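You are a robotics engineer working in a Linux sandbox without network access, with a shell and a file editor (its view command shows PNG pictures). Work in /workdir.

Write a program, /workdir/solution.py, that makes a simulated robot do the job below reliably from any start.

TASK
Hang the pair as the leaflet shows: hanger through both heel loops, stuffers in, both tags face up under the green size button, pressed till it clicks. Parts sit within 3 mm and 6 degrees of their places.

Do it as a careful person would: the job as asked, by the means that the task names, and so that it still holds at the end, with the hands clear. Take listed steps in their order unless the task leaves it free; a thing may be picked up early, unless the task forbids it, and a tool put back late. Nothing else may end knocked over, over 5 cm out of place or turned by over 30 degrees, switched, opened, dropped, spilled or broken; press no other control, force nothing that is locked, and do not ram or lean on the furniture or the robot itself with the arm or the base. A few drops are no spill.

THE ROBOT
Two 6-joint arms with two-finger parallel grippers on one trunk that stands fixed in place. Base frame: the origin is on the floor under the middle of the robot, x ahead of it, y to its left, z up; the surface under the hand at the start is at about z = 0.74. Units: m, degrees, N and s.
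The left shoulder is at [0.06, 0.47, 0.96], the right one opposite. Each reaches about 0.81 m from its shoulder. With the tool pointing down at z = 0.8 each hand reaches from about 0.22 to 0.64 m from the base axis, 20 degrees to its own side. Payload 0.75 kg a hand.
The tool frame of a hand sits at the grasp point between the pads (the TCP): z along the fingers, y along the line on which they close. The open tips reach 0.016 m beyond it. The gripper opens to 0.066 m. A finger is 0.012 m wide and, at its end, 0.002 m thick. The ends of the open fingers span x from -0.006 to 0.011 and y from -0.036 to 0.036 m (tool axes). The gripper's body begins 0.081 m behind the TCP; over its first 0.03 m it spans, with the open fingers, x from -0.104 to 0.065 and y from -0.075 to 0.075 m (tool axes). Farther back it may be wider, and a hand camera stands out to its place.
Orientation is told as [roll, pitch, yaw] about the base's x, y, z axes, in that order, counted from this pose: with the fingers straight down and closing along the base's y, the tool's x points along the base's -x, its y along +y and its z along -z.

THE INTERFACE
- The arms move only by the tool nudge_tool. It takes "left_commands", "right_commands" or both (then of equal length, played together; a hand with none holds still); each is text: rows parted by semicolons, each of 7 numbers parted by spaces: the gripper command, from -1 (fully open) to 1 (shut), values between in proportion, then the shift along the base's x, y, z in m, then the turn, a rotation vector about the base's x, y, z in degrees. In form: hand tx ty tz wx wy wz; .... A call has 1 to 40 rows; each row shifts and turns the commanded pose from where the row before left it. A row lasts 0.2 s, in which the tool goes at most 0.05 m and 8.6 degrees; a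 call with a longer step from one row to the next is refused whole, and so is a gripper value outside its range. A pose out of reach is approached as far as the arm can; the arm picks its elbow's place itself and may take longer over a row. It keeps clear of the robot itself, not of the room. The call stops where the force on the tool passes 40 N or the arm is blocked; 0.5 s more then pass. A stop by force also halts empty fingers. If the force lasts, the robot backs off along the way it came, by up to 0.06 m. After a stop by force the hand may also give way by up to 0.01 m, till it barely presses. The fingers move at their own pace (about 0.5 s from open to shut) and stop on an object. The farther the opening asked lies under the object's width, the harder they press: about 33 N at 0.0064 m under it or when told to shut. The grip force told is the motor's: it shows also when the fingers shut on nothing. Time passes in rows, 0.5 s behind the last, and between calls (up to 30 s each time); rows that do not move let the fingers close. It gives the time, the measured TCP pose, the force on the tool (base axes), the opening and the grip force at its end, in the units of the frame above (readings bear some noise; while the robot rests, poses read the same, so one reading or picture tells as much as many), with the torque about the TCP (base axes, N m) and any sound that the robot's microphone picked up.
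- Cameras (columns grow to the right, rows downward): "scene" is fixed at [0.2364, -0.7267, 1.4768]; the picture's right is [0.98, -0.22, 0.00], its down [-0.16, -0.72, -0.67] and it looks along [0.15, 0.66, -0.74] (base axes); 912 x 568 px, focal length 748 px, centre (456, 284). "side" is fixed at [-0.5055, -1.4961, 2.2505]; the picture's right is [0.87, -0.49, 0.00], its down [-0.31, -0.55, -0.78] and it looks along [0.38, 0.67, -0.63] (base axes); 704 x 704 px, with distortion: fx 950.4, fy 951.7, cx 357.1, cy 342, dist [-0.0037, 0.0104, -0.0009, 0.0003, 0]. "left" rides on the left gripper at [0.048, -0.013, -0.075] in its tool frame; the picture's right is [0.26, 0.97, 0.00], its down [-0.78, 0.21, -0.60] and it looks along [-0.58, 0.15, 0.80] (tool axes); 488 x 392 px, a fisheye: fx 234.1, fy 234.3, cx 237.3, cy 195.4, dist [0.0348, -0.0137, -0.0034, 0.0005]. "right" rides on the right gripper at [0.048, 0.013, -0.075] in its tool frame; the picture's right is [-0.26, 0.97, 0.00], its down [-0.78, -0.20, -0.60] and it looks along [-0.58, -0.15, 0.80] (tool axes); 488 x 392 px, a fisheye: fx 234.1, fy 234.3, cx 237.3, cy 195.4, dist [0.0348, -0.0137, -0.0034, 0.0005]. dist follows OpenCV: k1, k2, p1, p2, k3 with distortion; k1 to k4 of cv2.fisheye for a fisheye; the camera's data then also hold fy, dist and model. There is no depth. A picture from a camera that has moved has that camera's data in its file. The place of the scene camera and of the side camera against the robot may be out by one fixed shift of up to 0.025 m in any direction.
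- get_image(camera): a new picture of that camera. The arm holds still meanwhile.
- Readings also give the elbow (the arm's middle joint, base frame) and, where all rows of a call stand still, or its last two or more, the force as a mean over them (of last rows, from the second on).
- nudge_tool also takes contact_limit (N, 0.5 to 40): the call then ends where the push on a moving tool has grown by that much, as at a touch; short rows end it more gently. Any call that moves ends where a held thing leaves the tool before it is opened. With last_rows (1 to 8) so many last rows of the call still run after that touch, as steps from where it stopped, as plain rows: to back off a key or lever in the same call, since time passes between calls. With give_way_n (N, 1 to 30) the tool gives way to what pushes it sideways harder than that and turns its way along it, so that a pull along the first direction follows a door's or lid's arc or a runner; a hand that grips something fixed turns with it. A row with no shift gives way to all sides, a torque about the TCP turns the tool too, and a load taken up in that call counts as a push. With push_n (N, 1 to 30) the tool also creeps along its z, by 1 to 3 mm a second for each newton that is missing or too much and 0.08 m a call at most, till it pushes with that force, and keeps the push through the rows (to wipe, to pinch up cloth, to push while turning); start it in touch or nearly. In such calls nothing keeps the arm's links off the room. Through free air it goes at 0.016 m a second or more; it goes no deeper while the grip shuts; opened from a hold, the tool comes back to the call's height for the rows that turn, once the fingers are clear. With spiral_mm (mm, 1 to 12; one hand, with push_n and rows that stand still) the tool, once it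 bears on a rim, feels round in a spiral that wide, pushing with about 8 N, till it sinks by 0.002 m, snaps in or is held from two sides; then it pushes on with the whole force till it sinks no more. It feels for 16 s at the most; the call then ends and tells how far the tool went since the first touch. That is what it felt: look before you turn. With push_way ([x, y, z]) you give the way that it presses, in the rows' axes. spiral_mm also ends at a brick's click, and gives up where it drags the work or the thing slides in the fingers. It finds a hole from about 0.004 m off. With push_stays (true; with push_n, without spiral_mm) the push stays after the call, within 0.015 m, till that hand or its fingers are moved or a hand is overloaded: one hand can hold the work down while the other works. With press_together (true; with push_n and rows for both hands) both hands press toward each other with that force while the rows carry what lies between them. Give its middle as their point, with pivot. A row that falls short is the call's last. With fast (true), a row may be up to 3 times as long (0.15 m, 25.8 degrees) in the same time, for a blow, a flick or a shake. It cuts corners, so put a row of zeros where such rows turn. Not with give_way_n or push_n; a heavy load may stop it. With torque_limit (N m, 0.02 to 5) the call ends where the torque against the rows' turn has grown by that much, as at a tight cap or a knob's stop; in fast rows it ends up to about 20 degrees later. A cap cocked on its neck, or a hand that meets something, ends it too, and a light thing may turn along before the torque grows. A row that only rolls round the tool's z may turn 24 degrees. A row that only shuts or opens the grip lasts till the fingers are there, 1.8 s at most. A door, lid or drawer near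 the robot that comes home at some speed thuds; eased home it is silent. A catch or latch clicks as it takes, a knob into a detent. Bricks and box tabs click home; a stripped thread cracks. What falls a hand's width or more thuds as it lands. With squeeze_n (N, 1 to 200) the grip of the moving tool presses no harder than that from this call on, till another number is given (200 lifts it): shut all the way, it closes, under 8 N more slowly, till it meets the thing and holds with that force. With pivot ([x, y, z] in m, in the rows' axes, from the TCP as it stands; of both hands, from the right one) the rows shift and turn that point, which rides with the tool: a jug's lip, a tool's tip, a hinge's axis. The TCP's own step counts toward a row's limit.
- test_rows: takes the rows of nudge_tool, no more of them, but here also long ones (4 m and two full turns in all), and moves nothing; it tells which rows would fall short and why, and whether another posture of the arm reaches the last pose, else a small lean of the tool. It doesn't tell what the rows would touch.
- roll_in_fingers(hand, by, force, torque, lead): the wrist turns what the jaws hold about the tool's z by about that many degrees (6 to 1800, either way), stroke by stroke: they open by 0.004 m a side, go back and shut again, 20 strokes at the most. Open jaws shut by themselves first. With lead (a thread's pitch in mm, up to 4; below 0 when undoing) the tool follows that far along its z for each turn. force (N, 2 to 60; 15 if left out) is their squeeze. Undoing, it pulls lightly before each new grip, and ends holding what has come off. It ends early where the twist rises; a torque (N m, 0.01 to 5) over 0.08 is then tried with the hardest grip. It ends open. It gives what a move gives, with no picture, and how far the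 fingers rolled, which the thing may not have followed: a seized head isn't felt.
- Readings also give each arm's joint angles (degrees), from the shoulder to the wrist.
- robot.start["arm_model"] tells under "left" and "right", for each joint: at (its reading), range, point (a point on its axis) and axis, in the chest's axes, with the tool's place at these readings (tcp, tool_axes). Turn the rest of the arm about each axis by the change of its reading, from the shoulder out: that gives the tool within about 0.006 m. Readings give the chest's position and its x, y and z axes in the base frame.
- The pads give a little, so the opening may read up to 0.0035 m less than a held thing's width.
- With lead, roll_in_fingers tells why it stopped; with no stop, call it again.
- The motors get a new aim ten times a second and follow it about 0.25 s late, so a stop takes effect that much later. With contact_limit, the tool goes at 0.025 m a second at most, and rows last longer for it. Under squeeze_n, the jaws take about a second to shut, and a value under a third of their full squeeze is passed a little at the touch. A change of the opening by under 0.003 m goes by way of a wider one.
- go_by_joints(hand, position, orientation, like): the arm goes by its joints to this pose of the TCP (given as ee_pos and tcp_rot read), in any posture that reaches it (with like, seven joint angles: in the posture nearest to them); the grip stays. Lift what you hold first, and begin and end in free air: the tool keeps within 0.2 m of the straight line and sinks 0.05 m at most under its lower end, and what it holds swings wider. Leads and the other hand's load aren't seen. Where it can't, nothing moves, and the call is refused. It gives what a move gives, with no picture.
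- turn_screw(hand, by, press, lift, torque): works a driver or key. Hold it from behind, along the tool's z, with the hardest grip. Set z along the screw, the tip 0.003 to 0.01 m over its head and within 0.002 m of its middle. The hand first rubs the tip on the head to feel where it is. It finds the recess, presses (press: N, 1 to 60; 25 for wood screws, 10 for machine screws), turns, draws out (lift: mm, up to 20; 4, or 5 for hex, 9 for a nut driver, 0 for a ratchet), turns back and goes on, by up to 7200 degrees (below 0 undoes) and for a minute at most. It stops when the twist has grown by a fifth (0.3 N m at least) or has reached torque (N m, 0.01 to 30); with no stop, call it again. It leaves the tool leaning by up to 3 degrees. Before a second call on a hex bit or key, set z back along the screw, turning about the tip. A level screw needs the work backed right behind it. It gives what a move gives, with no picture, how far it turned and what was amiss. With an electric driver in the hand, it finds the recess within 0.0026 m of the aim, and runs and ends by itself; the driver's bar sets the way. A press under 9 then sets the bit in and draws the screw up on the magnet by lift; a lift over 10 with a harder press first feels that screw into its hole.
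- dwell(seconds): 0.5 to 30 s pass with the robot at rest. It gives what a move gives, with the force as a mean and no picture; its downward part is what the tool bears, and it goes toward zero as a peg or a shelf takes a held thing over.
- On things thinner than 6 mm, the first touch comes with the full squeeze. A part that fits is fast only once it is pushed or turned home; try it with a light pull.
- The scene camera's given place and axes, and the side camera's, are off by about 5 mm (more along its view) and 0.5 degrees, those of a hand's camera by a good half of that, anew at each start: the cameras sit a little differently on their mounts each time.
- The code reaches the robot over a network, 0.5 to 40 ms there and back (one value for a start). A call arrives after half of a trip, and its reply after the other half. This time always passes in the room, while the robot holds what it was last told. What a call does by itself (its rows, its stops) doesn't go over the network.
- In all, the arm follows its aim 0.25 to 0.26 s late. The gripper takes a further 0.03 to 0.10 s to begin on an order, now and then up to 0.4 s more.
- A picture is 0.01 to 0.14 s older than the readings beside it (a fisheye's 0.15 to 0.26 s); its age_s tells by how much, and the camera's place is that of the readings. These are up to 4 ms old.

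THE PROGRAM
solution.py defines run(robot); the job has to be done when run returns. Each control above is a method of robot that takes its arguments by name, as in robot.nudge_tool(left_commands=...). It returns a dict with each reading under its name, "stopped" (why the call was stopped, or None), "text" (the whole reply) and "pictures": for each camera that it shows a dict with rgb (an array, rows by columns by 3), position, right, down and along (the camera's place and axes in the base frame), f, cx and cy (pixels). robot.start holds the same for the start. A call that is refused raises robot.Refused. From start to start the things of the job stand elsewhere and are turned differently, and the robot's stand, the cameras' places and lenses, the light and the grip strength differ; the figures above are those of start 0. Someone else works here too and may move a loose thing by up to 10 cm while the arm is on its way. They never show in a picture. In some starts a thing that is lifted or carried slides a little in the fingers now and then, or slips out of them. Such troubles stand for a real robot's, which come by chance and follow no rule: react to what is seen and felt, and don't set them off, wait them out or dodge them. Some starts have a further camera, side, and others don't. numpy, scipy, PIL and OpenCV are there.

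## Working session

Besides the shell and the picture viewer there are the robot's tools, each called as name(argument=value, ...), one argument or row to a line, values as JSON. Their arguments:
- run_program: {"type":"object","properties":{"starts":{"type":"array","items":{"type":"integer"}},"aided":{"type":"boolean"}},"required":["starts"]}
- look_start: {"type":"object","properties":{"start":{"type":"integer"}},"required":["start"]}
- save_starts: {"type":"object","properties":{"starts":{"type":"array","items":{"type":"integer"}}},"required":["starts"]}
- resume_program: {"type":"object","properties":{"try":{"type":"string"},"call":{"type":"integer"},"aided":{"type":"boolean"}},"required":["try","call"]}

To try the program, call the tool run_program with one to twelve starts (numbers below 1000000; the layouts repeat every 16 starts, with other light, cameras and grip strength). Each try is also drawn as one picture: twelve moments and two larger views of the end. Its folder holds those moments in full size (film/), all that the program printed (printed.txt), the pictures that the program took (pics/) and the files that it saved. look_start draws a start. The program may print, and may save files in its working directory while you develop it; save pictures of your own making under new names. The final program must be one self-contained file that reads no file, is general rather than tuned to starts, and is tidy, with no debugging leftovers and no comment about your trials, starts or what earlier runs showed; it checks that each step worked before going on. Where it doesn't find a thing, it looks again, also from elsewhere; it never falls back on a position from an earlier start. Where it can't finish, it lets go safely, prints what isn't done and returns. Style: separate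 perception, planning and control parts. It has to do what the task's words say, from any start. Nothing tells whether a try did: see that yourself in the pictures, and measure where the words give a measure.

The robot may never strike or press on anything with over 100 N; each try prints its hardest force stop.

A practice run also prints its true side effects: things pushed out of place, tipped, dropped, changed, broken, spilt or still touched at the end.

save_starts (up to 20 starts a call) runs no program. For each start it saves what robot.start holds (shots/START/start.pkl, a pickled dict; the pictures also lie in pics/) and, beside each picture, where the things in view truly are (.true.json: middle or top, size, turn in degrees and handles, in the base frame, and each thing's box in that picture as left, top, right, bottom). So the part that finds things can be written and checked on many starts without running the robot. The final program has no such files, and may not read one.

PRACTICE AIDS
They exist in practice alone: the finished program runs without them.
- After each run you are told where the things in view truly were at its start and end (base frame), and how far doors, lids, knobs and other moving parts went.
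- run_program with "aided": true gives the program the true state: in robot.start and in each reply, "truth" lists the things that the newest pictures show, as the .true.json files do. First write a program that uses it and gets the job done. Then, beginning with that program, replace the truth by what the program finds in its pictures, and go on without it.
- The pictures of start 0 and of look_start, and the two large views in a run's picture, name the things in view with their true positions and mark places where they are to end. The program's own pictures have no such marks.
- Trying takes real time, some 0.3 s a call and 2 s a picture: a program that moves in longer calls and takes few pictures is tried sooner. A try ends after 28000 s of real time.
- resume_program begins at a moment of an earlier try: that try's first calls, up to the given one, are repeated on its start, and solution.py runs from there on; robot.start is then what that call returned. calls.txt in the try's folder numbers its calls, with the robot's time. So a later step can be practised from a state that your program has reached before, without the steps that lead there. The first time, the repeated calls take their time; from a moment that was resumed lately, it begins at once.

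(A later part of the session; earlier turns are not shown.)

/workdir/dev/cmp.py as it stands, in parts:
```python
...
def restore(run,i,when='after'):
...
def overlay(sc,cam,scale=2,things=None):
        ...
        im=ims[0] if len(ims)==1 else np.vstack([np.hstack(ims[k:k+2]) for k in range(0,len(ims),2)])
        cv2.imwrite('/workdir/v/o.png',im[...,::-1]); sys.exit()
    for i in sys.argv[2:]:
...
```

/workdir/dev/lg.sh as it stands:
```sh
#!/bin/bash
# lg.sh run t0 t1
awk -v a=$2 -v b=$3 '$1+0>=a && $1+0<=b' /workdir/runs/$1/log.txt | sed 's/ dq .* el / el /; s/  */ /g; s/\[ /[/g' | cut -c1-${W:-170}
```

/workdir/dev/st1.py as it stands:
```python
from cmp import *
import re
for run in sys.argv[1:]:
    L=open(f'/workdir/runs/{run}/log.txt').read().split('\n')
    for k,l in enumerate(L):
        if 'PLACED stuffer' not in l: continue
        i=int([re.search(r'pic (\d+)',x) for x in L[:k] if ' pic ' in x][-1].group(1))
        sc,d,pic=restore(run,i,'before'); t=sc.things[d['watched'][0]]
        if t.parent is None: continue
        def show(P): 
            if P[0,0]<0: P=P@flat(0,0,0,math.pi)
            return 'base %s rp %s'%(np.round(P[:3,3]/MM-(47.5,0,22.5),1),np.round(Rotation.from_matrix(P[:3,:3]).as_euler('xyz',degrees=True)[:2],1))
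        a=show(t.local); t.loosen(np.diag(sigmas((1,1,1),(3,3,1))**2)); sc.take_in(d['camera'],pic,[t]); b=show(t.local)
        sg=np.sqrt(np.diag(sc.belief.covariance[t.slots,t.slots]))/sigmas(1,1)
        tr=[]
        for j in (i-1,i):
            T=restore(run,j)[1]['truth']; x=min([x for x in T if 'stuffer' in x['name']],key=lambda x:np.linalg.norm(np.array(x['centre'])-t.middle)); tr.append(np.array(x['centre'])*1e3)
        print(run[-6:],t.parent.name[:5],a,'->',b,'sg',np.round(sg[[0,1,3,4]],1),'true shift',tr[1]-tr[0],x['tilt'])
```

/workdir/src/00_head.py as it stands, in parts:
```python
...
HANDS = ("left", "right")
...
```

```bash
cd /workdir/dev; (CAMS=scene python det.py 23 $(seq 100 128) > /tmp/d1.txt 2>&1 &) ; CAMS=left,right python det.py $(seq 129 158) > /tmp/d2.txt 2>&1; sleep 5; cat /tmp/d1.txt /tmp/d2.txt | grep -v "\[\]$" | sed 's/\[[-0-9. ]*\] L//; s/UNSEEN red button//; s/MISS //g' | cut -c1-150
```

```text
23 7 7s [ 3. -1.] ['FALSE rest 36mm 0deg', 'FALSE left shoe 31mm 2deg', 'FALSE right shoe 34mm 0deg', 'FALSE hanger 37mm 1deg', 'FALSE kraft tag 36mm 
101 5 8s [-1.  5.] ['green button', '']
102 6 6s [-14.   0.] ['FALSE rest 23mm 1deg', 'FALSE right shoe 22mm 0deg', 'left shoe', 'FALSE hanger 23mm 1deg', 'FALSE kraft tag 22mm 1deg', 'FALSE
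103 7 7s [17. -1.] ['FALSE barcode tag 20mm 0deg', 'red button']
104 8 7s [ 16. -13.] ['FALSE rest 28mm 0deg', 'FALSE left shoe 28mm 0deg', 'FALSE right shoe 28mm 0deg', 'FALSE hanger 29mm 1deg', 'FALSE kraft tag 28
105 9 6s [ 7. -3.] ['FALSE rest 28mm 0deg', 'FALSE left shoe 22mm 1deg', 'FALSE right shoe 26mm 0deg', 'FALSE hanger 29mm 0deg', 'FALSE kraft tag 28mm
106 10 7s [ 1. 10.] ['stuffer']
107 11 7s [10. -7.] ['FALSE left shoe 21mm 0deg', 'FALSE right shoe 21mm 0deg', 'FALSE stuffer 22mm 14deg', 'FALSE stuffer 20mm 1deg']
108 12 6s [-10.  24.] ['yellow button', 'red button']
110 14 7s [-13.  20.] ['FALSE rest 26mm 0deg', 'FALSE right shoe 26mm 1deg', 'FALSE left shoe 26mm 0deg', 'FALSE hanger 27mm 0deg', 'FALSE kraft tag 2
111 15 5s [-9. 17.] ['jig', 'yellow button', 'red button']
112 0 7s [-12.   5.] ['green button', 'red button']
113 1 7s [10. 17.] ['FALSE rest 21mm 0deg', 'FALSE hanger 20mm 0deg', 'FALSE kraft tag 20mm 0deg', 'stuffer', 'FALSE green button 22mm 0deg']
114 2 5s [ 27. -16.] ['FALSE rest 21mm 0deg', 'FALSE left shoe 21mm 0deg', 'FALSE hanger 20mm 0deg', 'FALSE kraft tag 20mm 0deg', 'FALSE barcode tag 2
115 3 7s [-10.  14.] ['green button', 'yellow button', 'red button']
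117 5 6s [-23.  16.] ['']
118 6 5s [-0.  0.] ['left shoe']
119 7 5s [-13.  13.] ['FALSE yellow button 276mm 0deg']
121 9 5s [ 20. -19.] ['red button']
122 10 5s [ 3. -7.] ['']
125 13 5s [3. 4.] ['FALSE stuffer 20mm 0deg']
126 14 5s [-6.  8.] ['red button']
127 15 5s [-10.   0.] ['left shoe']
129 1 9s [-17.   4.] ['green button', 'red button']
130 2 5s [-11.  -0.] ['green button', '']
131 3 8s [-23.  20.] ['stuffer', 'green button']
132 4 9s [ 6. -7.] ['green button', 'yellow button', 'red button']
133 5 8s [-6.  0.] ['left shoe', 'green button', 'yellow button']
134 6 7s [-8. 15.] ['green button']
135 7 7s [ 17. -17.] ['FALSE rest 25mm 3deg', 'FALSE hanger 28mm 3deg', 'FALSE kraft tag 24mm 3deg', 'FALSE barcode tag 21mm 3deg', 'FALSE yellow butt
136 8 9s [-12.   0.] ['left shoe', 'stuffer', 'green button']
137 9 6s [-9.  0.] ['left shoe', 'stuffer', 'green button']
138 10 6s [-8.  0.] ['left shoe']
139 11 6s [-1. -6.] ['green button']
140 12 6s [  8. -27.] ['FALSE left shoe 21mm 2deg']
141 13 8s [-8.  0.] ['left shoe', 'green button']
142 14 7s [  1. -14.] ['green button']
143 15 6s [-4.  0.] ['FALSE hanger 21mm 2deg', 'green button', 'FALSE red button 22mm 0deg']
144 0 6s [-15.  10.] ['green button', 'yellow button', 'red button']
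145 1 7s [-16.  -1.] ['green button', 'red button']
146 2 6s [-8.  2.] ['green button', '']
147 3 6s [-12.  12.] ['FALSE stuffer 236mm 21deg', 'red button']
148 4 7s [ 7. -6.] ['green button']
149 5 6s [10.  1.] ['green button', '']
150 6 4s [ 17. -31.] ['green button', 'red button']
151 7 4s [-16.   0.] ['FALSE rest 20mm 2deg', 'left shoe', 'FALSE hanger 24mm 2deg', 'green button', 'red button']
152 8 4s [-17.   0.] ['left shoe', 'FALSE stuffer 307mm 60deg', 'green button']
153 9 5s [-2.  9.] ['stuffer', 'green button']
154 10 5s [-7.  0.] ['left shoe', 'green button']
155 11 6s [-10.   0.] ['left shoe', 'yellow button']
156 12 5s [-14.   2.] ['FALSE left shoe 26mm 3deg', 'green button', 'yellow button']
157 13 6s [  5. -19.] ['green button']
158 14 4s [0. 0.] ['left shoe', 'right shoe', 'green button', 'red button']
```

```bash
cd /workdir; grep -H -E "slipped|crooked|left the tool|leaves" runs/01[6-9]*/log.txt runs/02*/log.txt | cut -c1-200 | head -20; python dev/build.py; cat dev/build.py
```

```text
runs/017_start3/log.txt: 142.3    TEXT stopped in row 5 (right hand): the held thing left the tool; the commanded pose is now the measured one ['stopped in row 5 (right hand): the held thing left the 
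runs/017_start3/log.txt: 142.3   BRINGFAIL the right arm was stopped: stopped in row 5 (right hand): the held thing left the tool; the commanded pose is now the measured one
runs/017_start3/log.txt: 143.2 SETBACK left shoe : the left shoe has slipped
runs/017_start3/log.txt: 409.4    TEXT stopped in row 11 (right hand): the held thing left the tool; the commanded pose is now the measured one ['stopped in row 11 (right hand): the held thing left th
runs/017_start3/log.txt: 409.4   BRINGFAIL the right arm was stopped: stopped in row 11 (right hand): the held thing left the tool; the commanded pose is now the measured one
runs/017_start3/log.txt: 410.3 SETBACK stuffer : the stuffer has slipped
runs/018_start14/log.txt: 473.0   BRINGFAIL the green button sits too crooked in the fingers
runs/018_start14/log.txt: 473.0 UNLOADFAIL the green button sits too crooked in the fingers
runs/018_start14/log.txt: 479.8   BRINGFAIL the green button sits too crooked in the fingers
runs/018_start14/log.txt: 479.8 UNLOADFAIL the green button sits too crooked in the fingers
runs/018_start14/log.txt: 485.8   BRINGFAIL the green button sits too crooked in the fingers
runs/018_start14/log.txt: 485.8 UNLOADFAIL the green button sits too crooked in the fingers
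runs/018_start14/log.txt: 491.9   BRINGFAIL the green button sits too crooked in the fingers
runs/018_start14/log.txt: 491.9 UNLOADFAIL the green button sits too crooked in the fingers
runs/019_start1/log.txt: 379.0   BRINGFAIL the barcode tag sits too crooked in the fingers
runs/019_start1/log.txt: 379.0 SETBACK barcode tag : the barcode tag sits too crooked in the fingers
runs/019_start1/log.txt: 452.5 SETBACK green button : the green button has slipped
runs/020_start15/log.txt: 412.6   BRINGFAIL the right shoe sits too crooked in the fingers
runs/020_start15/log.txt: 412.6 SETBACK right shoe : the right shoe sits too crooked in the fingers
runs/020_start15/log.txt: 676.0    TEXT stopped in row 8 (right hand): the held thing left the tool; the commanded pose is now the measured one []
2774 lines
import glob,sys
s=''.join(open(f).read() for f in sorted(glob.glob('/workdir/src/*.py')))
if 'final' not in sys.argv: s+=open('/workdir/dev/debug.py').read()
for a in sys.argv[1:]:
    if a.startswith('only='): s=s.replace('_ONLY = None','_ONLY = [%s]'%a[5:])
open('/workdir/solution.py','w').write(s); compile(s,'solution.py','exec'); print(len(s.split('\n')),'lines')
```

run_program(
  starts=[20,23,24,25,26,27,28,29],
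  aided=true,
)

```text
start 20: the program ran to its end; ended at 482 s after 282 calls; force stops 0; side effects: none; picture: runs/028_start20/film.png
truly, at the start (base frame, m): studded hanger middle [0.282, 0.225, 0.771], turned -76.0 degrees; kraft tag middle [0.314, 0.13, 0.763], turned -76.0 degrees; barcode tag middle [0.33, 0.067, 0.763], turned -76.0 degrees; light blue trainer middle [0.34, -0.564, 0.782], turned 165.0 degrees; pulp stuffer middle [0.262, -0.032, 0.772], turned -166.0 degrees; light blue trainer middle [0.498, -0.072, 0.782], turned -119.0 degrees; pulp stuffer middle [0.42, -0.301, 0.772], turned 109.0 degrees; green size button middle [0.253, -0.252, 0.748], turned 40.0 degrees; tag rest middle [0.306, 0.164, 0.751], turned -76.0 degrees; yellow size button middle [0.47, 0.12, 0.748], turned -90.0 degrees; shoe strap middle [0.506, -0.077, 0.802], turned to -0.0 degrees (shut 0.0, open 110.0); red size button middle [0.51, 0.18, 0.748], turned -90.0 degrees; shoe strap middle [0.338, -0.573, 0.802], turned to -0.0 degrees (shut 0.0, open 110.0)
truly, at the end (base frame, m): studded hanger middle [0.356, -0.15, 0.819], turned -90.0 degrees; kraft tag middle [0.354, -0.13, 0.815], turned -179.0 degrees; barcode tag middle [0.354, -0.17, 0.816], turned 0.0 degrees; light blue trainer middle [0.483, -0.107, 0.782], turned -89.0 degrees; pulp stuffer middle [0.448, -0.191, 0.795], turned -92.0 degrees; light blue trainer middle [0.482, -0.193, 0.782], turned -90.0 degrees; pulp stuffer middle [0.449, -0.106, 0.795], turned 91.0 degrees; green size button middle [0.354, -0.15, 0.825], turned 25.0 degrees; tag rest middle [0.306, 0.164, 0.751], turned -76.0 degrees
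truly, parts that move: shoe strap turns from 0 (shut) to 110 (open) degrees: -0 at the start, -0 to -0 on the way, -0 at the end; shoe strap turns from 0 (shut) to 110 (open) degrees: -0 at the start, -0 to -0 on the way, -0 at the end; shoe strap turns from 0 (shut) to 110 (open) degrees: -0 at the start, -0 to -0 on the way, -0 at the end; shoe strap turns from 0 (shut) to 110 (open) degrees: -0 at the start, -0 to -0 on the way, -0 at the end; shoe strap turns from 0 (shut) to 110 (open) degrees: -0 at the start, -0 to -0 on the way, -0 at the end; shoe strap turns from 0 (shut) to 110 (open) degrees: -0 at the start, -0 to -0 on the way, -0 at the end; shoe strap turns from 0 (shut) to 110 (open) degrees: -0 at the start, -0 to -0 on the way, -0 at the end; shoe strap turns from 0 (shut) to 110 (open) degrees: -0 at the start, -0 to -0 on the way, -0 at the end
The pair is hung.

start 23: the program ran to its end; ended at 625 s after 354 calls; force stops 0; side effects: none; picture: runs/028_start23/film.png
truly, at the start (base frame, m): studded hanger middle [0.309, 0.47, 0.771], turned -101.0 degrees; kraft tag middle [0.299, 0.37, 0.763], turned -101.0 degrees; barcode tag middle [0.287, 0.306, 0.763], turned -101.0 degrees; light blue trainer middle [0.504, -0.214, 0.782], turned -97.0 degrees; pulp stuffer middle [0.31, -0.057, 0.772], turned 23.0 degrees; light blue trainer middle [0.517, -0.04, 0.782], turned -153.0 degrees; pulp stuffer middle [0.381, -0.311, 0.772], turned -45.0 degrees; green size button middle [0.306, 0.149, 0.748], turned 10.0 degrees; shoe strap middle [0.521, -0.049, 0.802], turned to -0.0 degrees (shut 0.0, open 110.0); shoe strap middle [0.513, -0.215, 0.802], turned to -0.0 degrees (shut 0.0, open 110.0); yellow size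 button middle [0.47, 0.32, 0.748], turned -90.0 degrees; red size button middle [0.51, 0.38, 0.748], turned -90.0 degrees; tag rest middle [0.306, 0.404, 0.751], turned -101.0 degrees; leaflet middle [0.756, 0.018, 0.873], turned -81.0 degrees
truly, at the end (base frame, m): studded hanger middle [0.356, 0.049, 0.819], turned -89.0 degrees; kraft tag middle [0.355, 0.069, 0.815], turned -180.0 degrees; barcode tag middle [0.355, 0.03, 0.816], turned 1.0 degrees; light blue trainer middle [0.482, 0.093, 0.782], turned -90.0 degrees; pulp stuffer middle [0.449, 0.094, 0.795], turned 91.0 degrees; light blue trainer middle [0.483, 0.006, 0.782], turned -90.0 degrees; pulp stuffer middle [0.449, 0.008, 0.795], turned 90.0 degrees; green size button middle [0.354, 0.049, 0.825], turned 10.0 degrees; tag rest middle [0.306, 0.404, 0.751], turned -101.0 degrees
truly, parts that move: shoe strap turns from 0 (shut) to 110 (open) degrees: -0 at the start, -0 to -0 on the way, -0 at the end; shoe strap turns from 0 (shut) to 110 (open) degrees: -0 at the start, -0 to -0 on the way, -0 at the end; shoe strap turns from 0 (shut) to 110 (open) degrees: -0 at the start, -0 to -0 on the way, -0 at the end; shoe strap turns from 0 (shut) to 110 (open) degrees: -0 at the start, -0 to -0 on the way, -0 at the end; shoe strap turns from 0 (shut) to 110 (open) degrees: -0 at the start, -0 to -0 on the way, -0 at the end; shoe strap turns from 0 (shut) to 110 (open) degrees: -0 at the start, -0 to -0 on the way, -0 at the end; shoe strap turns from 0 (shut) to 110 (open) degrees: -0 at the start, -0 to -0 on the way, -0 at the end; shoe strap turns from 0 (shut) to 110 (open) degrees: -0 at the start, -0 to -0 on the way, -0 at the end
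The pair is hung.

start 24: the program ran to its end; ended at 434 s after 271 calls; force stops 0; side effects: none; picture: runs/028_start24/film.png
truly, at the start (base frame, m): studded hanger middle [0.33, 0.369, 0.771], turned -88.0 degrees; kraft tag middle [0.342, 0.27, 0.763], turned -88.0 degrees; barcode tag middle [0.344, 0.205, 0.763], turned -88.0 degrees; light blue trainer middle [0.527, -0.42, 0.782], turned -2.0 degrees; pulp stuffer middle [0.44, -0.185, 0.772], turned -142.0 degrees; light blue trainer middle [0.267, -0.192, 0.782], turned -150.0 degrees; pulp stuffer middle [0.447, -0.394, 0.772], turned 60.0 degrees; green size button middle [0.306, 0.126, 0.748], turned -69.0 degrees; shoe strap middle [0.272, -0.2, 0.802], turned to -0.0 degrees (shut 0.0, open 110.0); yellow size button middle [0.42, 0.22, 0.748], turned -90.0 degrees; tag rest middle [0.341, 0.305, 0.751], turned -88.0 degrees; red size button middle [0.46, 0.28, 0.748], turned -90.0 degrees; shoe strap middle [0.527, -0.411, 0.802], turned to -0.0 degrees (shut 0.0, open 110.0); leaflet middle [0.7, -0.083, 0.873], turned -97.0 degrees
truly, at the end (base frame, m): studded hanger middle [0.305, -0.051, 0.819], turned -90.0 degrees; kraft tag middle [0.304, -0.031, 0.815], turned 179.0 degrees; barcode tag middle [0.304, -0.071, 0.816], turned 1.0 degrees; light blue trainer middle [0.432, -0.007, 0.782], turned -89.0 degrees; pulp stuffer middle [0.398, -0.095, 0.795], turned -90.0 degrees; light blue trainer middle [0.432, -0.094, 0.782], turned -89.0 degrees; pulp stuffer middle [0.398, -0.006, 0.795], turned 91.0 degrees; green size button middle [0.304, -0.051, 0.825], turned -28.0 degrees; tag rest middle [0.341, 0.305, 0.751], turned -88.0 degrees; yellow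 size button middle [0.42, 0.22, 0.748], turned -90.0 degrees; shoe strap middle [0.441, -0.094, 0.802], turned to -0.0 degrees (shut 0.0, open 110.0)
truly, parts that move: shoe strap turns from 0 (shut) to 110 (open) degrees: -0 at the start, -0 to -0 on the way, -0 at the end; shoe strap turns from 0 (shut) to 110 (open) degrees: -0 at the start, -0 to -0 on the way, -0 at the end; shoe strap turns from 0 (shut) to 110 (open) degrees: -0 at the start, -0 to -0 on the way, -0 at the end; shoe strap turns from 0 (shut) to 110 (open) degrees: -0 at the start, -0 to -0 on the way, -0 at the end; shoe strap turns from 0 (shut) to 110 (open) degrees: -0 at the start, -0 to -0 on the way, -0 at the end; shoe strap turns from 0 (shut) to 110 (open) degrees: -0 at the start, -0 to -0 on the way, -0 at the end; shoe strap turns from 0 (shut) to 110 (open) degrees: -0 at the start, -0 to -0 on the way, -0 at the end; shoe strap turns from 0 (shut) to 110 (open) degrees: -0 at the start, -0 to -0 on the way, -0 at the end
The pair is hung.

start 25: the program ran to its end; ended at 552 s after 316 calls; force stops 0; side effects: none; picture: runs/028_start25/film.png
truly, at the start (base frame, m): studded hanger middle [0.375, 0.263, 0.771], turned -92.0 degrees; kraft tag middle [0.38, 0.163, 0.763], turned -92.0 degrees; barcode tag middle [0.378, 0.098, 0.763], turned -92.0 degrees; light blue trainer middle [0.609, -0.344, 0.782], turned -124.0 degrees; pulp stuffer middle [0.394, 0.027, 0.772], turned -70.0 degrees; light blue trainer middle [0.529, -0.091, 0.782], turned -14.0 degrees; pulp stuffer middle [0.549, -0.48, 0.772], turned -27.0 degrees; green size button middle [0.422, -0.159, 0.748], turned -59.0 degrees; tag rest middle [0.382, 0.198, 0.751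], turned -92.0 degrees; yellow size button middle [0.52, 0.22, 0.748], turned -90.0 degrees; shoe strap middle [0.532, -0.082, 0.802], turned to -0.0 degrees (shut 0.0, open 110.0); red size button middle [0.56, 0.28, 0.748], turned -90.0 degrees
truly, at the end (base frame, m): studded hanger middle [0.406, -0.05, 0.819], turned -90.0 degrees; kraft tag middle [0.405, -0.03, 0.815], turned -180.0 degrees; barcode tag middle [0.405, -0.07, 0.816], turned 0.0 degrees; light blue trainer middle [0.532, -0.007, 0.782], turned -89.0 degrees; pulp stuffer middle [0.498, -0.095, 0.795], turned -90.0 degrees; light blue trainer middle [0.531, -0.093, 0.782], turned -89.0 degrees; pulp stuffer middle [0.499, -0.007, 0.795], turned -89.0 degrees; green size button middle [0.405, -0.05, 0.825], turned -57.0 degrees; tag rest middle [0.382, 0.198, 0.751], turned -92.0 degrees
truly, parts that move: shoe strap turns from 0 (shut) to 110 (open) degrees: -0 at the start, -0 to -0 on the way, -0 at the end; shoe strap turns from 0 (shut) to 110 (open) degrees: -0 at the start, -0 to -0 on the way, -0 at the end; shoe strap turns from 0 (shut) to 110 (open) degrees: -0 at the start, -0 to -0 on the way, -0 at the end; shoe strap turns from 0 (shut) to 110 (open) degrees: -0 at the start, -0 to -0 on the way, -0 at the end; shoe strap turns from 0 (shut) to 110 (open) degrees: -0 at the start, -0 to -0 on the way, -0 at the end; shoe strap turns from 0 (shut) to 110 (open) degrees: -0 at the start, -0 to -0 on the way, -0 at the end; shoe strap turns from 0 (shut) to 110 (open) degrees: -0 at the start, -0 to -0 on the way, -0 at the end; shoe strap turns from 0 (shut) to 110 (open) degrees: -0 at the start, -0 to -0 on the way, -0 at the end
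The pair is hung.

start 26: the program ran to its end; ended at 523 s after 301 calls; force stops 0; side effects: none; picture: runs/028_start26/film.png
truly, at the start (base frame, m): studded hanger middle [0.352, 0.333, 0.771], turned -86.0 degrees; kraft tag middle [0.369, 0.234, 0.763], turned -86.0 degrees; barcode tag middle [0.374, 0.169, 0.763], turned -86.0 degrees; light blue trainer middle [0.52, -0.419, 0.782], turned -41.0 degrees; pulp stuffer middle [0.341, -0.311, 0.772], turned -10.0 degrees; light blue trainer middle [0.521, -0.207, 0.782], turned -157.0 degrees; pulp stuffer middle [0.31, -0.196, 0.772], turned -107.0 degrees; green size button middle [0.394, 0.076, 0.748], turned 32.0 degrees; shoe strap middle [0.524, -0.216, 0.802], turned to -0.0 degrees (shut 0.0, open 110.0); shoe strap middle [0.526, -0.411, 0.802], turned to -0.0 degrees (shut 0.0, open 110.0); tag rest middle [0.366, 0.269, 0.751], turned -86.0 degrees; leaflet middle [0.747, -0.045, 0.873], turned -99.0 degrees; yellow size button middle [0.52, 0.22, 0.748], turned -90.0 degrees
truly, at the end (base frame, m): studded hanger middle [0.406, -0.05, 0.819], turned -90.0 degrees; kraft tag middle [0.405, -0.03, 0.815], turned 180.0 degrees; barcode tag middle [0.405, -0.071, 0.816], turned 0.0 degrees; light blue trainer middle [0.532, -0.007, 0.782], turned -89.0 degrees; pulp stuffer middle [0.497, -0.006, 0.795], turned -91.0 degrees; light blue trainer middle [0.533, -0.094, 0.782], turned -89.0 degrees; pulp stuffer middle [0.498, -0.092, 0.795], turned -89.0 degrees; green size button middle [0.405, -0.05, 0.825], turned 2.0 degrees; tag rest middle [0.366, 0.269, 0.751], turned -86.0 degrees
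truly, parts that move: shoe strap turns from 0 (shut) to 110 (open) degrees: -0 at the start, -0 to -0 on the way, -0 at the end; shoe strap turns from 0 (shut) to 110 (open) degrees: -0 at the start, -0 to -0 on the way, -0 at the end; shoe strap turns from 0 (shut) to 110 (open) degrees: -0 at the start, -0 to -0 on the way, -0 at the end; shoe strap turns from 0 (shut) to 110 (open) degrees: -0 at the start, -0 to -0 on the way, -0 at the end; shoe strap turns from 0 (shut) to 110 (open) degrees: -0 at the start, -0 to -0 on the way, -0 at the end; shoe strap turns from 0 (shut) to 110 (open) degrees: -0 at the start, -0 to -0 on the way, -0 at the end; shoe strap turns from 0 (shut) to 110 (open) degrees: -0 at the start, -0 to -0 on the way, -0 at the end; shoe strap turns from 0 (shut) to 110 (open) degrees: -0 at the start, -0 to -0 on the way, -0 at the end
The pair is hung.

start 27: the program ran to its end; ended at 606 s after 375 calls; force stops 0; side effects: none; picture: runs/028_start27/film.png
truly, at the start (base frame, m): studded hanger middle [0.363, 0.286, 0.771], turned -87.0 degrees; kraft tag middle [0.378, 0.187, 0.763], turned -87.0 degrees; barcode tag middle [0.382, 0.122, 0.763], turned -87.0 degrees; light blue trainer middle [0.476, -0.396, 0.782], turned -151.0 degrees; pulp stuffer middle [0.316, -0.022, 0.772], turned 121.0 degrees; light blue trainer middle [0.559, -0.127, 0.782], turned 41.0 degrees; pulp stuffer middle [0.408, -0.228, 0.772], turned 25.0 degrees; green size button middle [0.428, -0.107, 0.748], turned -78.0 degrees; tag rest middle [0.376, 0.222, 0.751], turned -87.0 degrees; shoe strap middle [0.553, -0.12, 0.802], turned to -0.0 degrees (shut 0.0, open 110.0); yellow size button middle [0.47, 0.17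, 0.748], turned -90.0 degrees; red size button middle [0.51, 0.23, 0.748], turned -90.0 degrees; shoe strap middle [0.481, -0.404, 0.802], turned to -0.0 degrees (shut 0.0, open 110.0)
truly, at the end (base frame, m): studded hanger middle [0.356, -0.099, 0.819], turned -90.0 degrees; kraft tag middle [0.354, -0.08, 0.815], turned -179.0 degrees; barcode tag middle [0.354, -0.12, 0.816], turned 0.0 degrees; light blue trainer middle [0.481, -0.056, 0.782], turned -88.0 degrees; pulp stuffer middle [0.448, -0.144, 0.795], turned 88.0 degrees; light blue trainer middle [0.482, -0.143, 0.782], turned -89.0 degrees; pulp stuffer middle [0.449, -0.057, 0.795], turned -89.0 degrees; green size button middle [0.355, -0.099, 0.825], turned -94.0 degrees; tag rest middle [0.376, 0.222, 0.751], turned -87.0 degrees
truly, parts that move: shoe strap turns from 0 (shut) to 110 (open) degrees: -0 at the start, -0 to -0 on the way, -0 at the end; shoe strap turns from 0 (shut) to 110 (open) degrees: -0 at the start, -0 to -0 on the way, -0 at the end; shoe strap turns from 0 (shut) to 110 (open) degrees: -0 at the start, -0 to -0 on the way, -0 at the end; shoe strap turns from 0 (shut) to 110 (open) degrees: -0 at the start, -0 to -0 on the way, -0 at the end; shoe strap turns from 0 (shut) to 110 (open) degrees: -0 at the start, -0 to -0 on the way, -0 at the end; shoe strap turns from 0 (shut) to 110 (open) degrees: -0 at the start, -0 to -0 on the way, -0 at the end; shoe strap turns from 0 (shut) to 110 (open) degrees: -0 at the start, -0 to -0 on the way, -0 at the end; shoe strap turns from 0 (shut) to 110 (open) degrees: -0 at the start, -0 to -0 on the way, -0 at the end
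The pair is hung.

start 28: the program ran to its end; ended at 502 s after 318 calls; force stops 0; side effects: none; picture: runs/028_start28/film.png
truly, at the start (base frame, m): studded hanger middle [0.37, 0.199, 0.771], turned -93.0 degrees; kraft tag middle [0.373, 0.098, 0.763], turned -93.0 degrees; barcode tag middle [0.369, 0.033, 0.763], turned -93.0 degrees; light blue trainer middle [0.463, -0.57, 0.782], turned -91.0 degrees; pulp stuffer middle [0.319, -0.16, 0.772], turned -74.0 degrees; light blue trainer middle [0.411, -0.328, 0.782], turned -71.0 degrees; pulp stuffer middle [0.577, -0.193, 0.772], turned 158.0 degrees; green size button middle [0.397, -0.057, 0.748], turned 164.0 degrees; tag rest middle [0.375, 0.133, 0.751], turned -93.0 degrees; shoe strap middle [0.42, -0.325, 0.802], turned to -0.0 degrees (shut 0.0, open 110.0); yellow size button middle [0.52, 0.07, 0.748], turned -90.0 degrees; red size button middle [0.56, 0.13, 0.748], turned -90.0 degrees; leaflet middle [0.751, -0.108, 0.873], turned -81.0 degrees; shoe strap middle [0.472, -0.57, 0.802], turned to -0.0 degrees (shut 0.0, open 110.0)
truly, at the end (base frame, m): studded hanger middle [0.406, -0.199, 0.819], turned -90.0 degrees; kraft tag middle [0.405, -0.18, 0.815], turned 180.0 degrees; barcode tag middle [0.405, -0.219, 0.816], turned 0.0 degrees; light blue trainer middle [0.532, -0.157, 0.782], turned -89.0 degrees; pulp stuffer middle [0.497, -0.156, 0.795], turned -89.0 degrees; light blue trainer middle [0.532, -0.243, 0.782], turned -90.0 degrees; pulp stuffer middle [0.497, -0.241, 0.795], turned 89.0 degrees; green size button middle [0.405, -0.199, 0.825], turned 162.0 degrees; tag rest middle [0.375, 0.133, 0.751], turned -93.0 degrees
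truly, parts that move: shoe strap turns from 0 (shut) to 110 (open) degrees: -0 at the start, -0 to -0 on the way, -0 at the end; shoe strap turns from 0 (shut) to 110 (open) degrees: -0 at the start, -0 to -0 on the way, -0 at the end; shoe strap turns from 0 (shut) to 110 (open) degrees: -0 at the start, -0 to -0 on the way, -0 at the end; shoe strap turns from 0 (shut) to 110 (open) degrees: -0 at the start, -0 to -0 on the way, -0 at the end; shoe strap turns from 0 (shut) to 110 (open) degrees: -0 at the start, -0 to -0 on the way, -0 at the end; shoe strap turns from 0 (shut) to 110 (open) degrees: -0 at the start, -0 to -0 on the way, -0 at the end; shoe strap turns from 0 (shut) to 110 (open) degrees: -0 at the start, -0 to -0 on the way, -0 at the end; shoe strap turns from 0 (shut) to 110 (open) degrees: -0 at the start, -0 to -0 on the way, -0 at the end
The pair is hung.

start 29: the program ran to its end; ended at 508 s after 298 calls; force stops 0; side effects: none; picture: runs/028_start29/film.png
truly, at the start (base frame, m): studded hanger middle [0.4, 0.249, 0.771], turned -109.0 degrees; kraft tag middle [0.376, 0.151, 0.763], turned -109.0 degrees; barcode tag middle [0.354, 0.09, 0.763], turned -109.0 degrees; light blue trainer middle [0.543, -0.084, 0.782], turned 20.0 degrees; pulp stuffer middle [0.594, -0.326, 0.772], turned 7.0 degrees; light blue trainer middle [0.397, -0.308, 0.782], turned -93.0 degrees; pulp stuffer middle [0.386, -0.472, 0.772], turned -180.0 degrees; green size button middle [0.601, 0.277, 0.748], turned 95.0 degrees; shoe strap middle [0.539, -0.075, 0.802], turned to -0.0 degrees (shut 0.0, open 110.0); shoe strap middle [0.406, -0.309, 0.802], turned to -0.0 degrees (shut 0.0, open 110.0); tag rest middle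 [0.387, 0.185, 0.751], turned -109.0 degrees; yellow size button middle [0.52, 0.17, 0.748], turned -90.0 degrees; red size button middle [0.56, 0.23, 0.748], turned -90.0 degrees
truly, at the end (base frame, m): studded hanger middle [0.406, -0.101, 0.819], turned -90.0 degrees; kraft tag middle [0.404, -0.08, 0.815], turned 179.0 degrees; barcode tag middle [0.405, -0.121, 0.816], turned 1.0 degrees; light blue trainer middle [0.533, -0.056, 0.782], turned -90.0 degrees; pulp stuffer middle [0.497, -0.145, 0.795], turned -90.0 degrees; light blue trainer middle [0.532, -0.144, 0.782], turned -90.0 degrees; pulp stuffer middle [0.499, -0.056, 0.795], turned -91.0 degrees; green size button middle [0.404, -0.101, 0.825], turned 100.0 degrees; tag rest middle [0.387, 0.185, 0.751], turned -109.0 degrees
truly, parts that move: shoe strap turns from 0 (shut) to 110 (open) degrees: -0 at the start, -0 to -0 on the way, -0 at the end; shoe strap turns from 0 (shut) to 110 (open) degrees: -0 at the start, -0 to -0 on the way, -0 at the end; shoe strap turns from 0 (shut) to 110 (open) degrees: -0 at the start, -0 to -0 on the way, -0 at the end; shoe strap turns from 0 (shut) to 110 (open) degrees: -0 at the start, -0 to -0 on the way, -0 at the end; shoe strap turns from 0 (shut) to 110 (open) degrees: -0 at the start, -0 to -0 on the way, -0 at the end; shoe strap turns from 0 (shut) to 110 (open) degrees: -0 at the start, -0 to -0 on the way, -0 at the end; shoe strap turns from 0 (shut) to 110 (open) degrees: -0 at the start, -0 to -0 on the way, -0 at the end; shoe strap turns from 0 (shut) to 110 (open) degrees: -0 at the start, -0 to -0 on the way, -0 at the end
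The pair is hung.
```

```bash
cd /workdir; python dev/fin.py $(cd runs; ls -d 028_*); grep -H -E "SETBACK|EXC|BRINGFAIL|UNLOAD|REFIND|TEXT|GOREF|GOSTOP|False" runs/028*/log.txt | grep -v "heard" | cut -c10-170; grep -c CARRY runs/028*/log.txt | tr '\n' ' '; grep -h END runs/028*/log.txt
```

```text
028_start20 hanger [0. 0.] 0
    shoe [1. 0.] 1 stuffer jig [1.8 1. ] in shoe [0.8 1.6] yaw 1 tilt 3
    shoe [0. 0.] 0 stuffer jig [0.8 2. ] in shoe [0.8 2. ] yaw -2 tilt 2
    kraft [0.4 0.1] 1 t0 barco [ 0.4 -0.1] 0 t0 green [0.4 0. ] 0 t0
028_start23 hanger [ 0. -1.] 1
    shoe [0. 0.] 0 stuffer jig [1.8 1. ] in shoe [1.8 1. ] yaw 1 tilt 3
    shoe [ 1. -1.] 0 stuffer jig [1.8 1. ] in shoe [0.8 2. ] yaw 0 tilt 2
    kraft [ 1.4 -0.9] 0 t0 barco [ 1.4 -0.1] 1 t0 green [ 0.4 -1. ] 0 t0
028_start24 hanger [-1. -1.] 0
    shoe [0. 0.] 1 stuffer jig [0.8 1. ] in shoe [0.8 1.6] yaw 1 tilt 2
    shoe [ 0. -1.] 1 stuffer jig [ 0.8 -2. ] in shoe [ 0.8 -0.4] yaw 0 tilt 3
    kraft [ 0.4 -0.9] -1 t0 barco [ 0.4 -1.1] 1 t0 green [ 0.4 -1. ] 0 t0
028_start25 hanger [0. 0.] 0
    shoe [0. 0.] 1 stuffer jig [1.8 0. ] in shoe [1.8 0.6] yaw 1 tilt 3
    shoe [-1.  0.] 1 stuffer jig [ 0.8 -2. ] in shoe [ 1.8 -1.4] yaw 0 tilt 2
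    kraft [1.4 0.1] 0 t0 barco [ 1.4 -0.1] 0 t0 green [1.4 0. ] 0 t0
028_start26 hanger [0. 0.] 0
    shoe [0. 0.] 1 stuffer jig [-0.2  1. ] in shoe [-0.2  1.6] yaw -1 tilt 3
    shoe [ 1. -1.] 1 stuffer jig [0.8 1. ] in shoe [-0.2  2.6] yaw 1 tilt 2
    kraft [1.4 0.1] 0 t0 barco [ 1.4 -1.1] 0 t0 green [1.4 0. ] 0 t0
028_start27 hanger [0. 1.] 0
    shoe [-1.  1.] 2 stuffer jig [1.8 0. ] in shoe [2.8 0.1] yaw 1 tilt 3
    shoe [0. 0.] 1 stuffer jig [ 0.8 -1. ] in shoe [ 0.8 -0.4] yaw -2 tilt 3
    kraft [0.4 0.1] 1 t0 barco [ 0.4 -0.1] 0 t0 green [1.4 1. ] 0 t0
028_start28 hanger [0. 1.] 0
    shoe [0. 0.] 1 stuffer jig [-0.2  1. ] in shoe [-0.2  1.6] yaw 1 tilt 3
    shoe [0. 0.] 0 stuffer jig [-0.2  2. ] in shoe [-0.2  2. ] yaw -1 tilt 2
    kraft [1.4 0.1] 0 t0 barco [1.4 0.9] 0 t0 green [1.4 1. ] 0 t0
028_start29 hanger [ 0. -1.] 0
    shoe [1. 1.] 0 stuffer jig [1.8 1. ] in shoe [0.8 0. ] yaw -1 tilt 3
    shoe [ 0. -1.] 0 stuffer jig [-0.2 -2. ] in shoe [-0.2 -1. ] yaw 0 tilt 3
    kraft [0.4 0.1] -1 t0 barco [ 1.4 -1.1] 1 t0 green [ 0.4 -1. ] 0 t0
start23/log.txt: 117.5   discover stuffer ['scene', 'side', 'right'] False [321. -60. 740.] 112 tilt 0
start23/log.txt: 117.5 SETBACK left shoe : the stuffer has moved
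start23/log.txt: 129.8   discover stuffer ['scene', 'side'] False [321. -60. 740.] 112 tilt 0
start23/log.txt: 177.2   BRINGFAIL the left shoe has slipped
start23/log.txt: 177.2 SETBACK left shoe : the left shoe has slipped
start23/log.txt: 177.2 UNLOAD left shoe
start23/log.txt: 180.1    TEXT stopped in row 5 (right hand): the held thing left the tool; the commanded pose is now the measured one []
start23/log.txt: 180.8 UNLOADFAIL the right arm was stopped: stopped in row 5 (right hand): the held thing left the tool; the commanded pose is now the measured 
start25/log.txt: 210.6    GOSTOP stopped (right hand): the held thing left the tool; the commanded pose is now the measured one
start25/log.txt: 210.6   BRINGFAIL the right shoe has slipped
start25/log.txt: 210.6 SETBACK right shoe : the right shoe has slipped
start25/log.txt: 210.6 UNLOAD right shoe
start27/log.txt: 190.8 SETBACK left shoe : the left shoe has moved
start27/log.txt: 216.4    TEXT stopped in row 9 (right hand): the held thing left the tool; the commanded pose is now the measured one []
start27/log.txt: 217.1   BRINGFAIL the right arm was stopped: stopped in row 9 (right hand): the held thing left the tool; the commanded pose is now the measured
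start27/log.txt: 218.0 SETBACK left shoe : the left shoe has slipped
start27/log.txt: 218.0 UNLOAD left shoe
runs/028_start20/log.txt:10 runs/028_start23/log.txt:12 runs/028_start24/log.txt:9 runs/028_start25/log.txt:11 runs/028_start26/log.txt:9 runs/028_start27/log.txt:13 runs/028_start28/log.txt:11 runs/028_start29/log.txt:9  481.6 END cpu 127 pics 116 calls 282
 624.7 END cpu 169 pics 132 calls 354
 433.8 END cpu 82 pics 107 calls 271
 551.6 END cpu 113 pics 123 calls 316
 522.7 END cpu 125 pics 109 calls 301
 605.3 END cpu 146 pics 148 calls 375
 502.1 END cpu 92 pics 127 calls 318
 507.4 END cpu 101 pics 112 calls 298
```

```bash
cd /workdir/dev; python st1.py $(cd ../runs; ls -d 028_*) 2>&1 | cut -c1-170; cd ..; dev/lg.sh 028_start23 110 130 | cut -c1-200
```

```text
tart20 left  base [-0.8  0.6  0.8] rp [-0.   1.4] -> base [-0.9  0.8  1.1] rp [-1.9  3. ] sg [0.8 0.6 0.7 1.1] true shift [ 0.  2. -3.] 3
tart20 right base [ 0.6 -0.2  0.8] rp [0.  1.4] -> base [0.3 0.4 1.1] rp [-2.3  1.6] sg [0.6 0.6 0.7 0.8] true shift [ 1.  2. -4.] 2
tart23 left  base [-0.6  0.5  0.8] rp [0.  1.4] -> base [0.  0.1 1.4] rp [-1.7  2.4] sg [1.1 0.6 0.8 1.6] true shift [ 1.  0. -5.] 3
tart23 right base [-0.8  1.   0.8] rp [-0.   1.4] -> base [-0.1  0.6  1.3] rp [2.5 3.7] sg [1.5 1.5 1.6 1.6] true shift [ 2. -2. -2.] 3
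tart23 right base [0.1 0.7 0.8] rp [0.  1.4] -> base [0.2 1.1 1.3] rp [-1.4  1.8] sg [0.6 0.6 0.7 0.7] true shift [ 1.  1. -2.] 2
tart24 left  base [-0.2  0.6  0.8] rp [-0.   1.4] -> base [-0.1  1.1  1.5] rp [-1.3  2.2] sg [1.7 1.6 1.7 1.9] true shift [ 1.  1. -2.] 2
tart24 right base [-0.7 -0.1  0.8] rp [-0.   1.4] -> base [-0.9 -0.2  1.1] rp [1.6 1.5] sg [0.9 0.6 0.8 1.3] true shift [ 1. -1. -4.] 3
tart25 left  base [-0.7  0.7  0.8] rp [0.  1.4] -> base [ 0.2 -0.1  1.1] rp [-2.1  1.9] sg [0.6 0.6 0.7 0.7] true shift [ 1.  1. -3.] 3
tart25 right base [ 0.1 -0.8  0.8] rp [-0.   1.4] -> base [-0.9 -0.6  1.4] rp [1.5 2.1] sg [1.1 0.6 0.8 1.5] true shift [ 0. -1. -4.] 2
tart26 left  base [-0.9  1.   0.8] rp [0.  1.4] -> base [-1.3  1.7  1.5] rp [-0.2  1.1] sg [1.7 1.6 1.6 1.8] true shift [-1.  0. -2.] 3
tart26 right base [-1.   0.6  0.8] rp [-0.   1.4] -> base [-0.4  1.   1.2] rp [-1.7  1.3] sg [1.1 0.6 0.7 1.4] true shift [ 0.  1. -5.] 2
tart27 left  base [-0.2  0.9  0.8] rp [0.  1.4] -> base [0.3 1.2 1.4] rp [1.  2.9] sg [1.8 2.  2.2 1.9] true shift [ 2.  1. -2.] 3
tart27 right base [-0.2  0.5  0.8] rp [0.  1.4] -> base [-0.   0.3  1.2] rp [1.6 1.5] sg [0.6 0.6 0.7 0.9] true shift [-1. -1. -4.] 3
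tart28 left  base [-1.5  1.2  0.8] rp [-0.   1.4] -> base [-1.2  0.5  1.3] rp [-2.   2.1] sg [0.6 0.6 0.7 0.7] true shift [ 0.  1. -4.] 3
tart28 right base [0.2 0.4 0.8] rp [-0.   1.4] -> base [-0.1  0.7  1.7] rp [-1.9  1.6] sg [0.6 0.6 0.7 0.7] true shift [ 0.  1. -4.] 2
tart29 left  base [-1.4  1.3  0.8] rp [0.  1.4] -> base [-2.1  0.   1.1] rp [-1.3  3.2] sg [1.2 0.6 0.9 1.6] true shift [ 1.  1. -4.] 3
tart29 right base [-0.2 -0.2  0.8] rp [-0.   1.4] -> base [-0.2 -0.4  1.2] rp [1.7 0.5] sg [1.9 1.6 1.7 2. ] true shift [-1. -2. -4.] 3
 110.8 mv r n8 46.3mm err [0. 0.9 0.4] [0.2 -0. -0.1] el 84 F [1.6, 1.8, -1.1]
 110.8 pic 16 call 44 right 0.2s rig:0.48/260/1 jig:0.57/14/0 stu:0.17/69/0! *lef:0.50/260/0
 110.8 steered [-0.06 0.75 1.01] [0.06 0.05 -0.02]
 113.5 mv r n6 31.0mm err [-0.2 -1.3 0.5] [-0. -0. 0.1] el 85 F [0.9, -0.7, -0.4]
 114.8 mv r n1 1.4mm err [1.1 0.1 0.3] [0.1 -0.2 0.1] el 85 F [13.3, 7.6, -1.1]
 116.2 mv r n1 1.1mm err [-0.9 -1.5 -0.2] [-0.1 0.2 0.1] el 85 F [-12.1, -6.9, -2.4]
 117.5 mv r n1 1.7mm err [0.5 0.6 0.1] [-0. -0.1 0.1] el 85 F [-1.9, 1.0, -3.2]
 117.5 pic 17 call 49 right 0.5s rig:0.39/186/1 jig:-0.18/10/0! stu:0.09/72/1!! *lef:0.38/234/1
 117.5 pic 18 call 50 scene 0.2s res:0.46/101/0 lef:0.56/125/2 rig:0.38/38/0 jig:0.72/134/0 han:0.65/77/0 stu:0.36/34/0 stu:0.08/34/1! bar:0.56/53/0 kra:0.47/54/0 gre:0.4
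 117.5 pic 19 call 51 side 0.2s res:0.30/137/1 rig:0.38/193/1 jig:0.38/21/0 lef:0.19/30/1! han:0.03/27/0! kra:0.54/87/0 bar:0.71/81/0 red:0.45/16/0 yel:0.52/16/0 gre:-0.3
 117.5 discover stuffer ['scene', 'side', 'right'] False [321. -60. 740.] 112 tilt 0
 117.5 steered [0.6 0.76 1.43] [0.19 -0.52 0.01]
 117.5 SETBACK left shoe : the stuffer has moved
 123.0 mv r n5 40.0mm err [-0.2 -0.9 -1.7] [-0.1 0.1 0. ] el 84 F [-7.4, -4.4, -3.5]
 123.0 pic 20 call 53 scene 0.3s res:0.48/101/0 lef:0.54/150/2 rig:0.29/41/0 jig:0.68/142/0 han:0.65/78/0 stu:0.37/34/0 bar:0.55/53/0 kra:0.47/53/0 gre:0.45/17/0 yel:-0.1
 129.8 mv r n22 426.8mm err [0.5 0.6 0.9] [0.2 -0. 0. ] el 122 F [-0.5, -2.0, -3.8]
 129.8 pic 21 call 56 scene 0.2s res:0.48/101/0 lef:0.45/177/2 rig:-0.00/31/0! jig:0.59/88/0 stu:0.38/34/0 bar:0.54/53/0 kra:0.48/53/0
 129.8 pic 22 call 57 side 0.2s res:0.29/135/1 rig:0.38/191/1 jig:0.36/22/0 lef:0.21/34/0 han:0.02/29/0! kra:0.54/87/0 bar:0.71/81/0 red:0.45/16/0 yel:0.52/16/0 gre:-0.30
 129.8 discover stuffer ['scene', 'side'] False [321. -60. 740.] 112 tilt 0
```

```bash
cd /workdir/dev; cat > vv.py <<'E'
# before-state overlay: vv.py RUN PIC...
from cmp import *
ims=[]
for i in sys.argv[2:]:
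    sc,d,pic=restore(sys.argv[1],int(i),'before'); s=1.5 if d['camera'] in HANDS else .8
    im=overlay(sc,d['camera'],s); c=np.zeros((588,732,3),np.uint8); c[:im.shape[0],:im.shape[1]]=im[:588,:732]; cv2.putText(c,i,(5,25),0,.9,(255,255,255),2); ims.append(c)
if len(ims)>1 and len(ims)%2: ims.append(0*ims[0])
cv2.imwrite('/workdir/v/o.png',(ims[0] if len(ims)==1 else np.vstack([np.hstack(ims[k:k+2]) for k in range(0,len(ims),2)]))[...,::-1])
E
python vv.py 028_start23 16 17; python cmp.py 028_start23 17 | grep -E "stuffer|shoe"
```

```text
  left shoe    est [ 514.5 -219.9  740.2] -8.3 true [ 504. -214.] 0.74 -7.0
  right shoe   est [529.7 -46.2 739.9] -63.3 true [517. -40.] 0.74 -63.0
  stuffer      est [ 390.4 -316.9  740. ] 44.0 true [ 381. -311.] 0.74 45.0
  stuffer      est [321.2 -59.7 740.1] 111.7 true [310. -57.] 0.74 113.0
```

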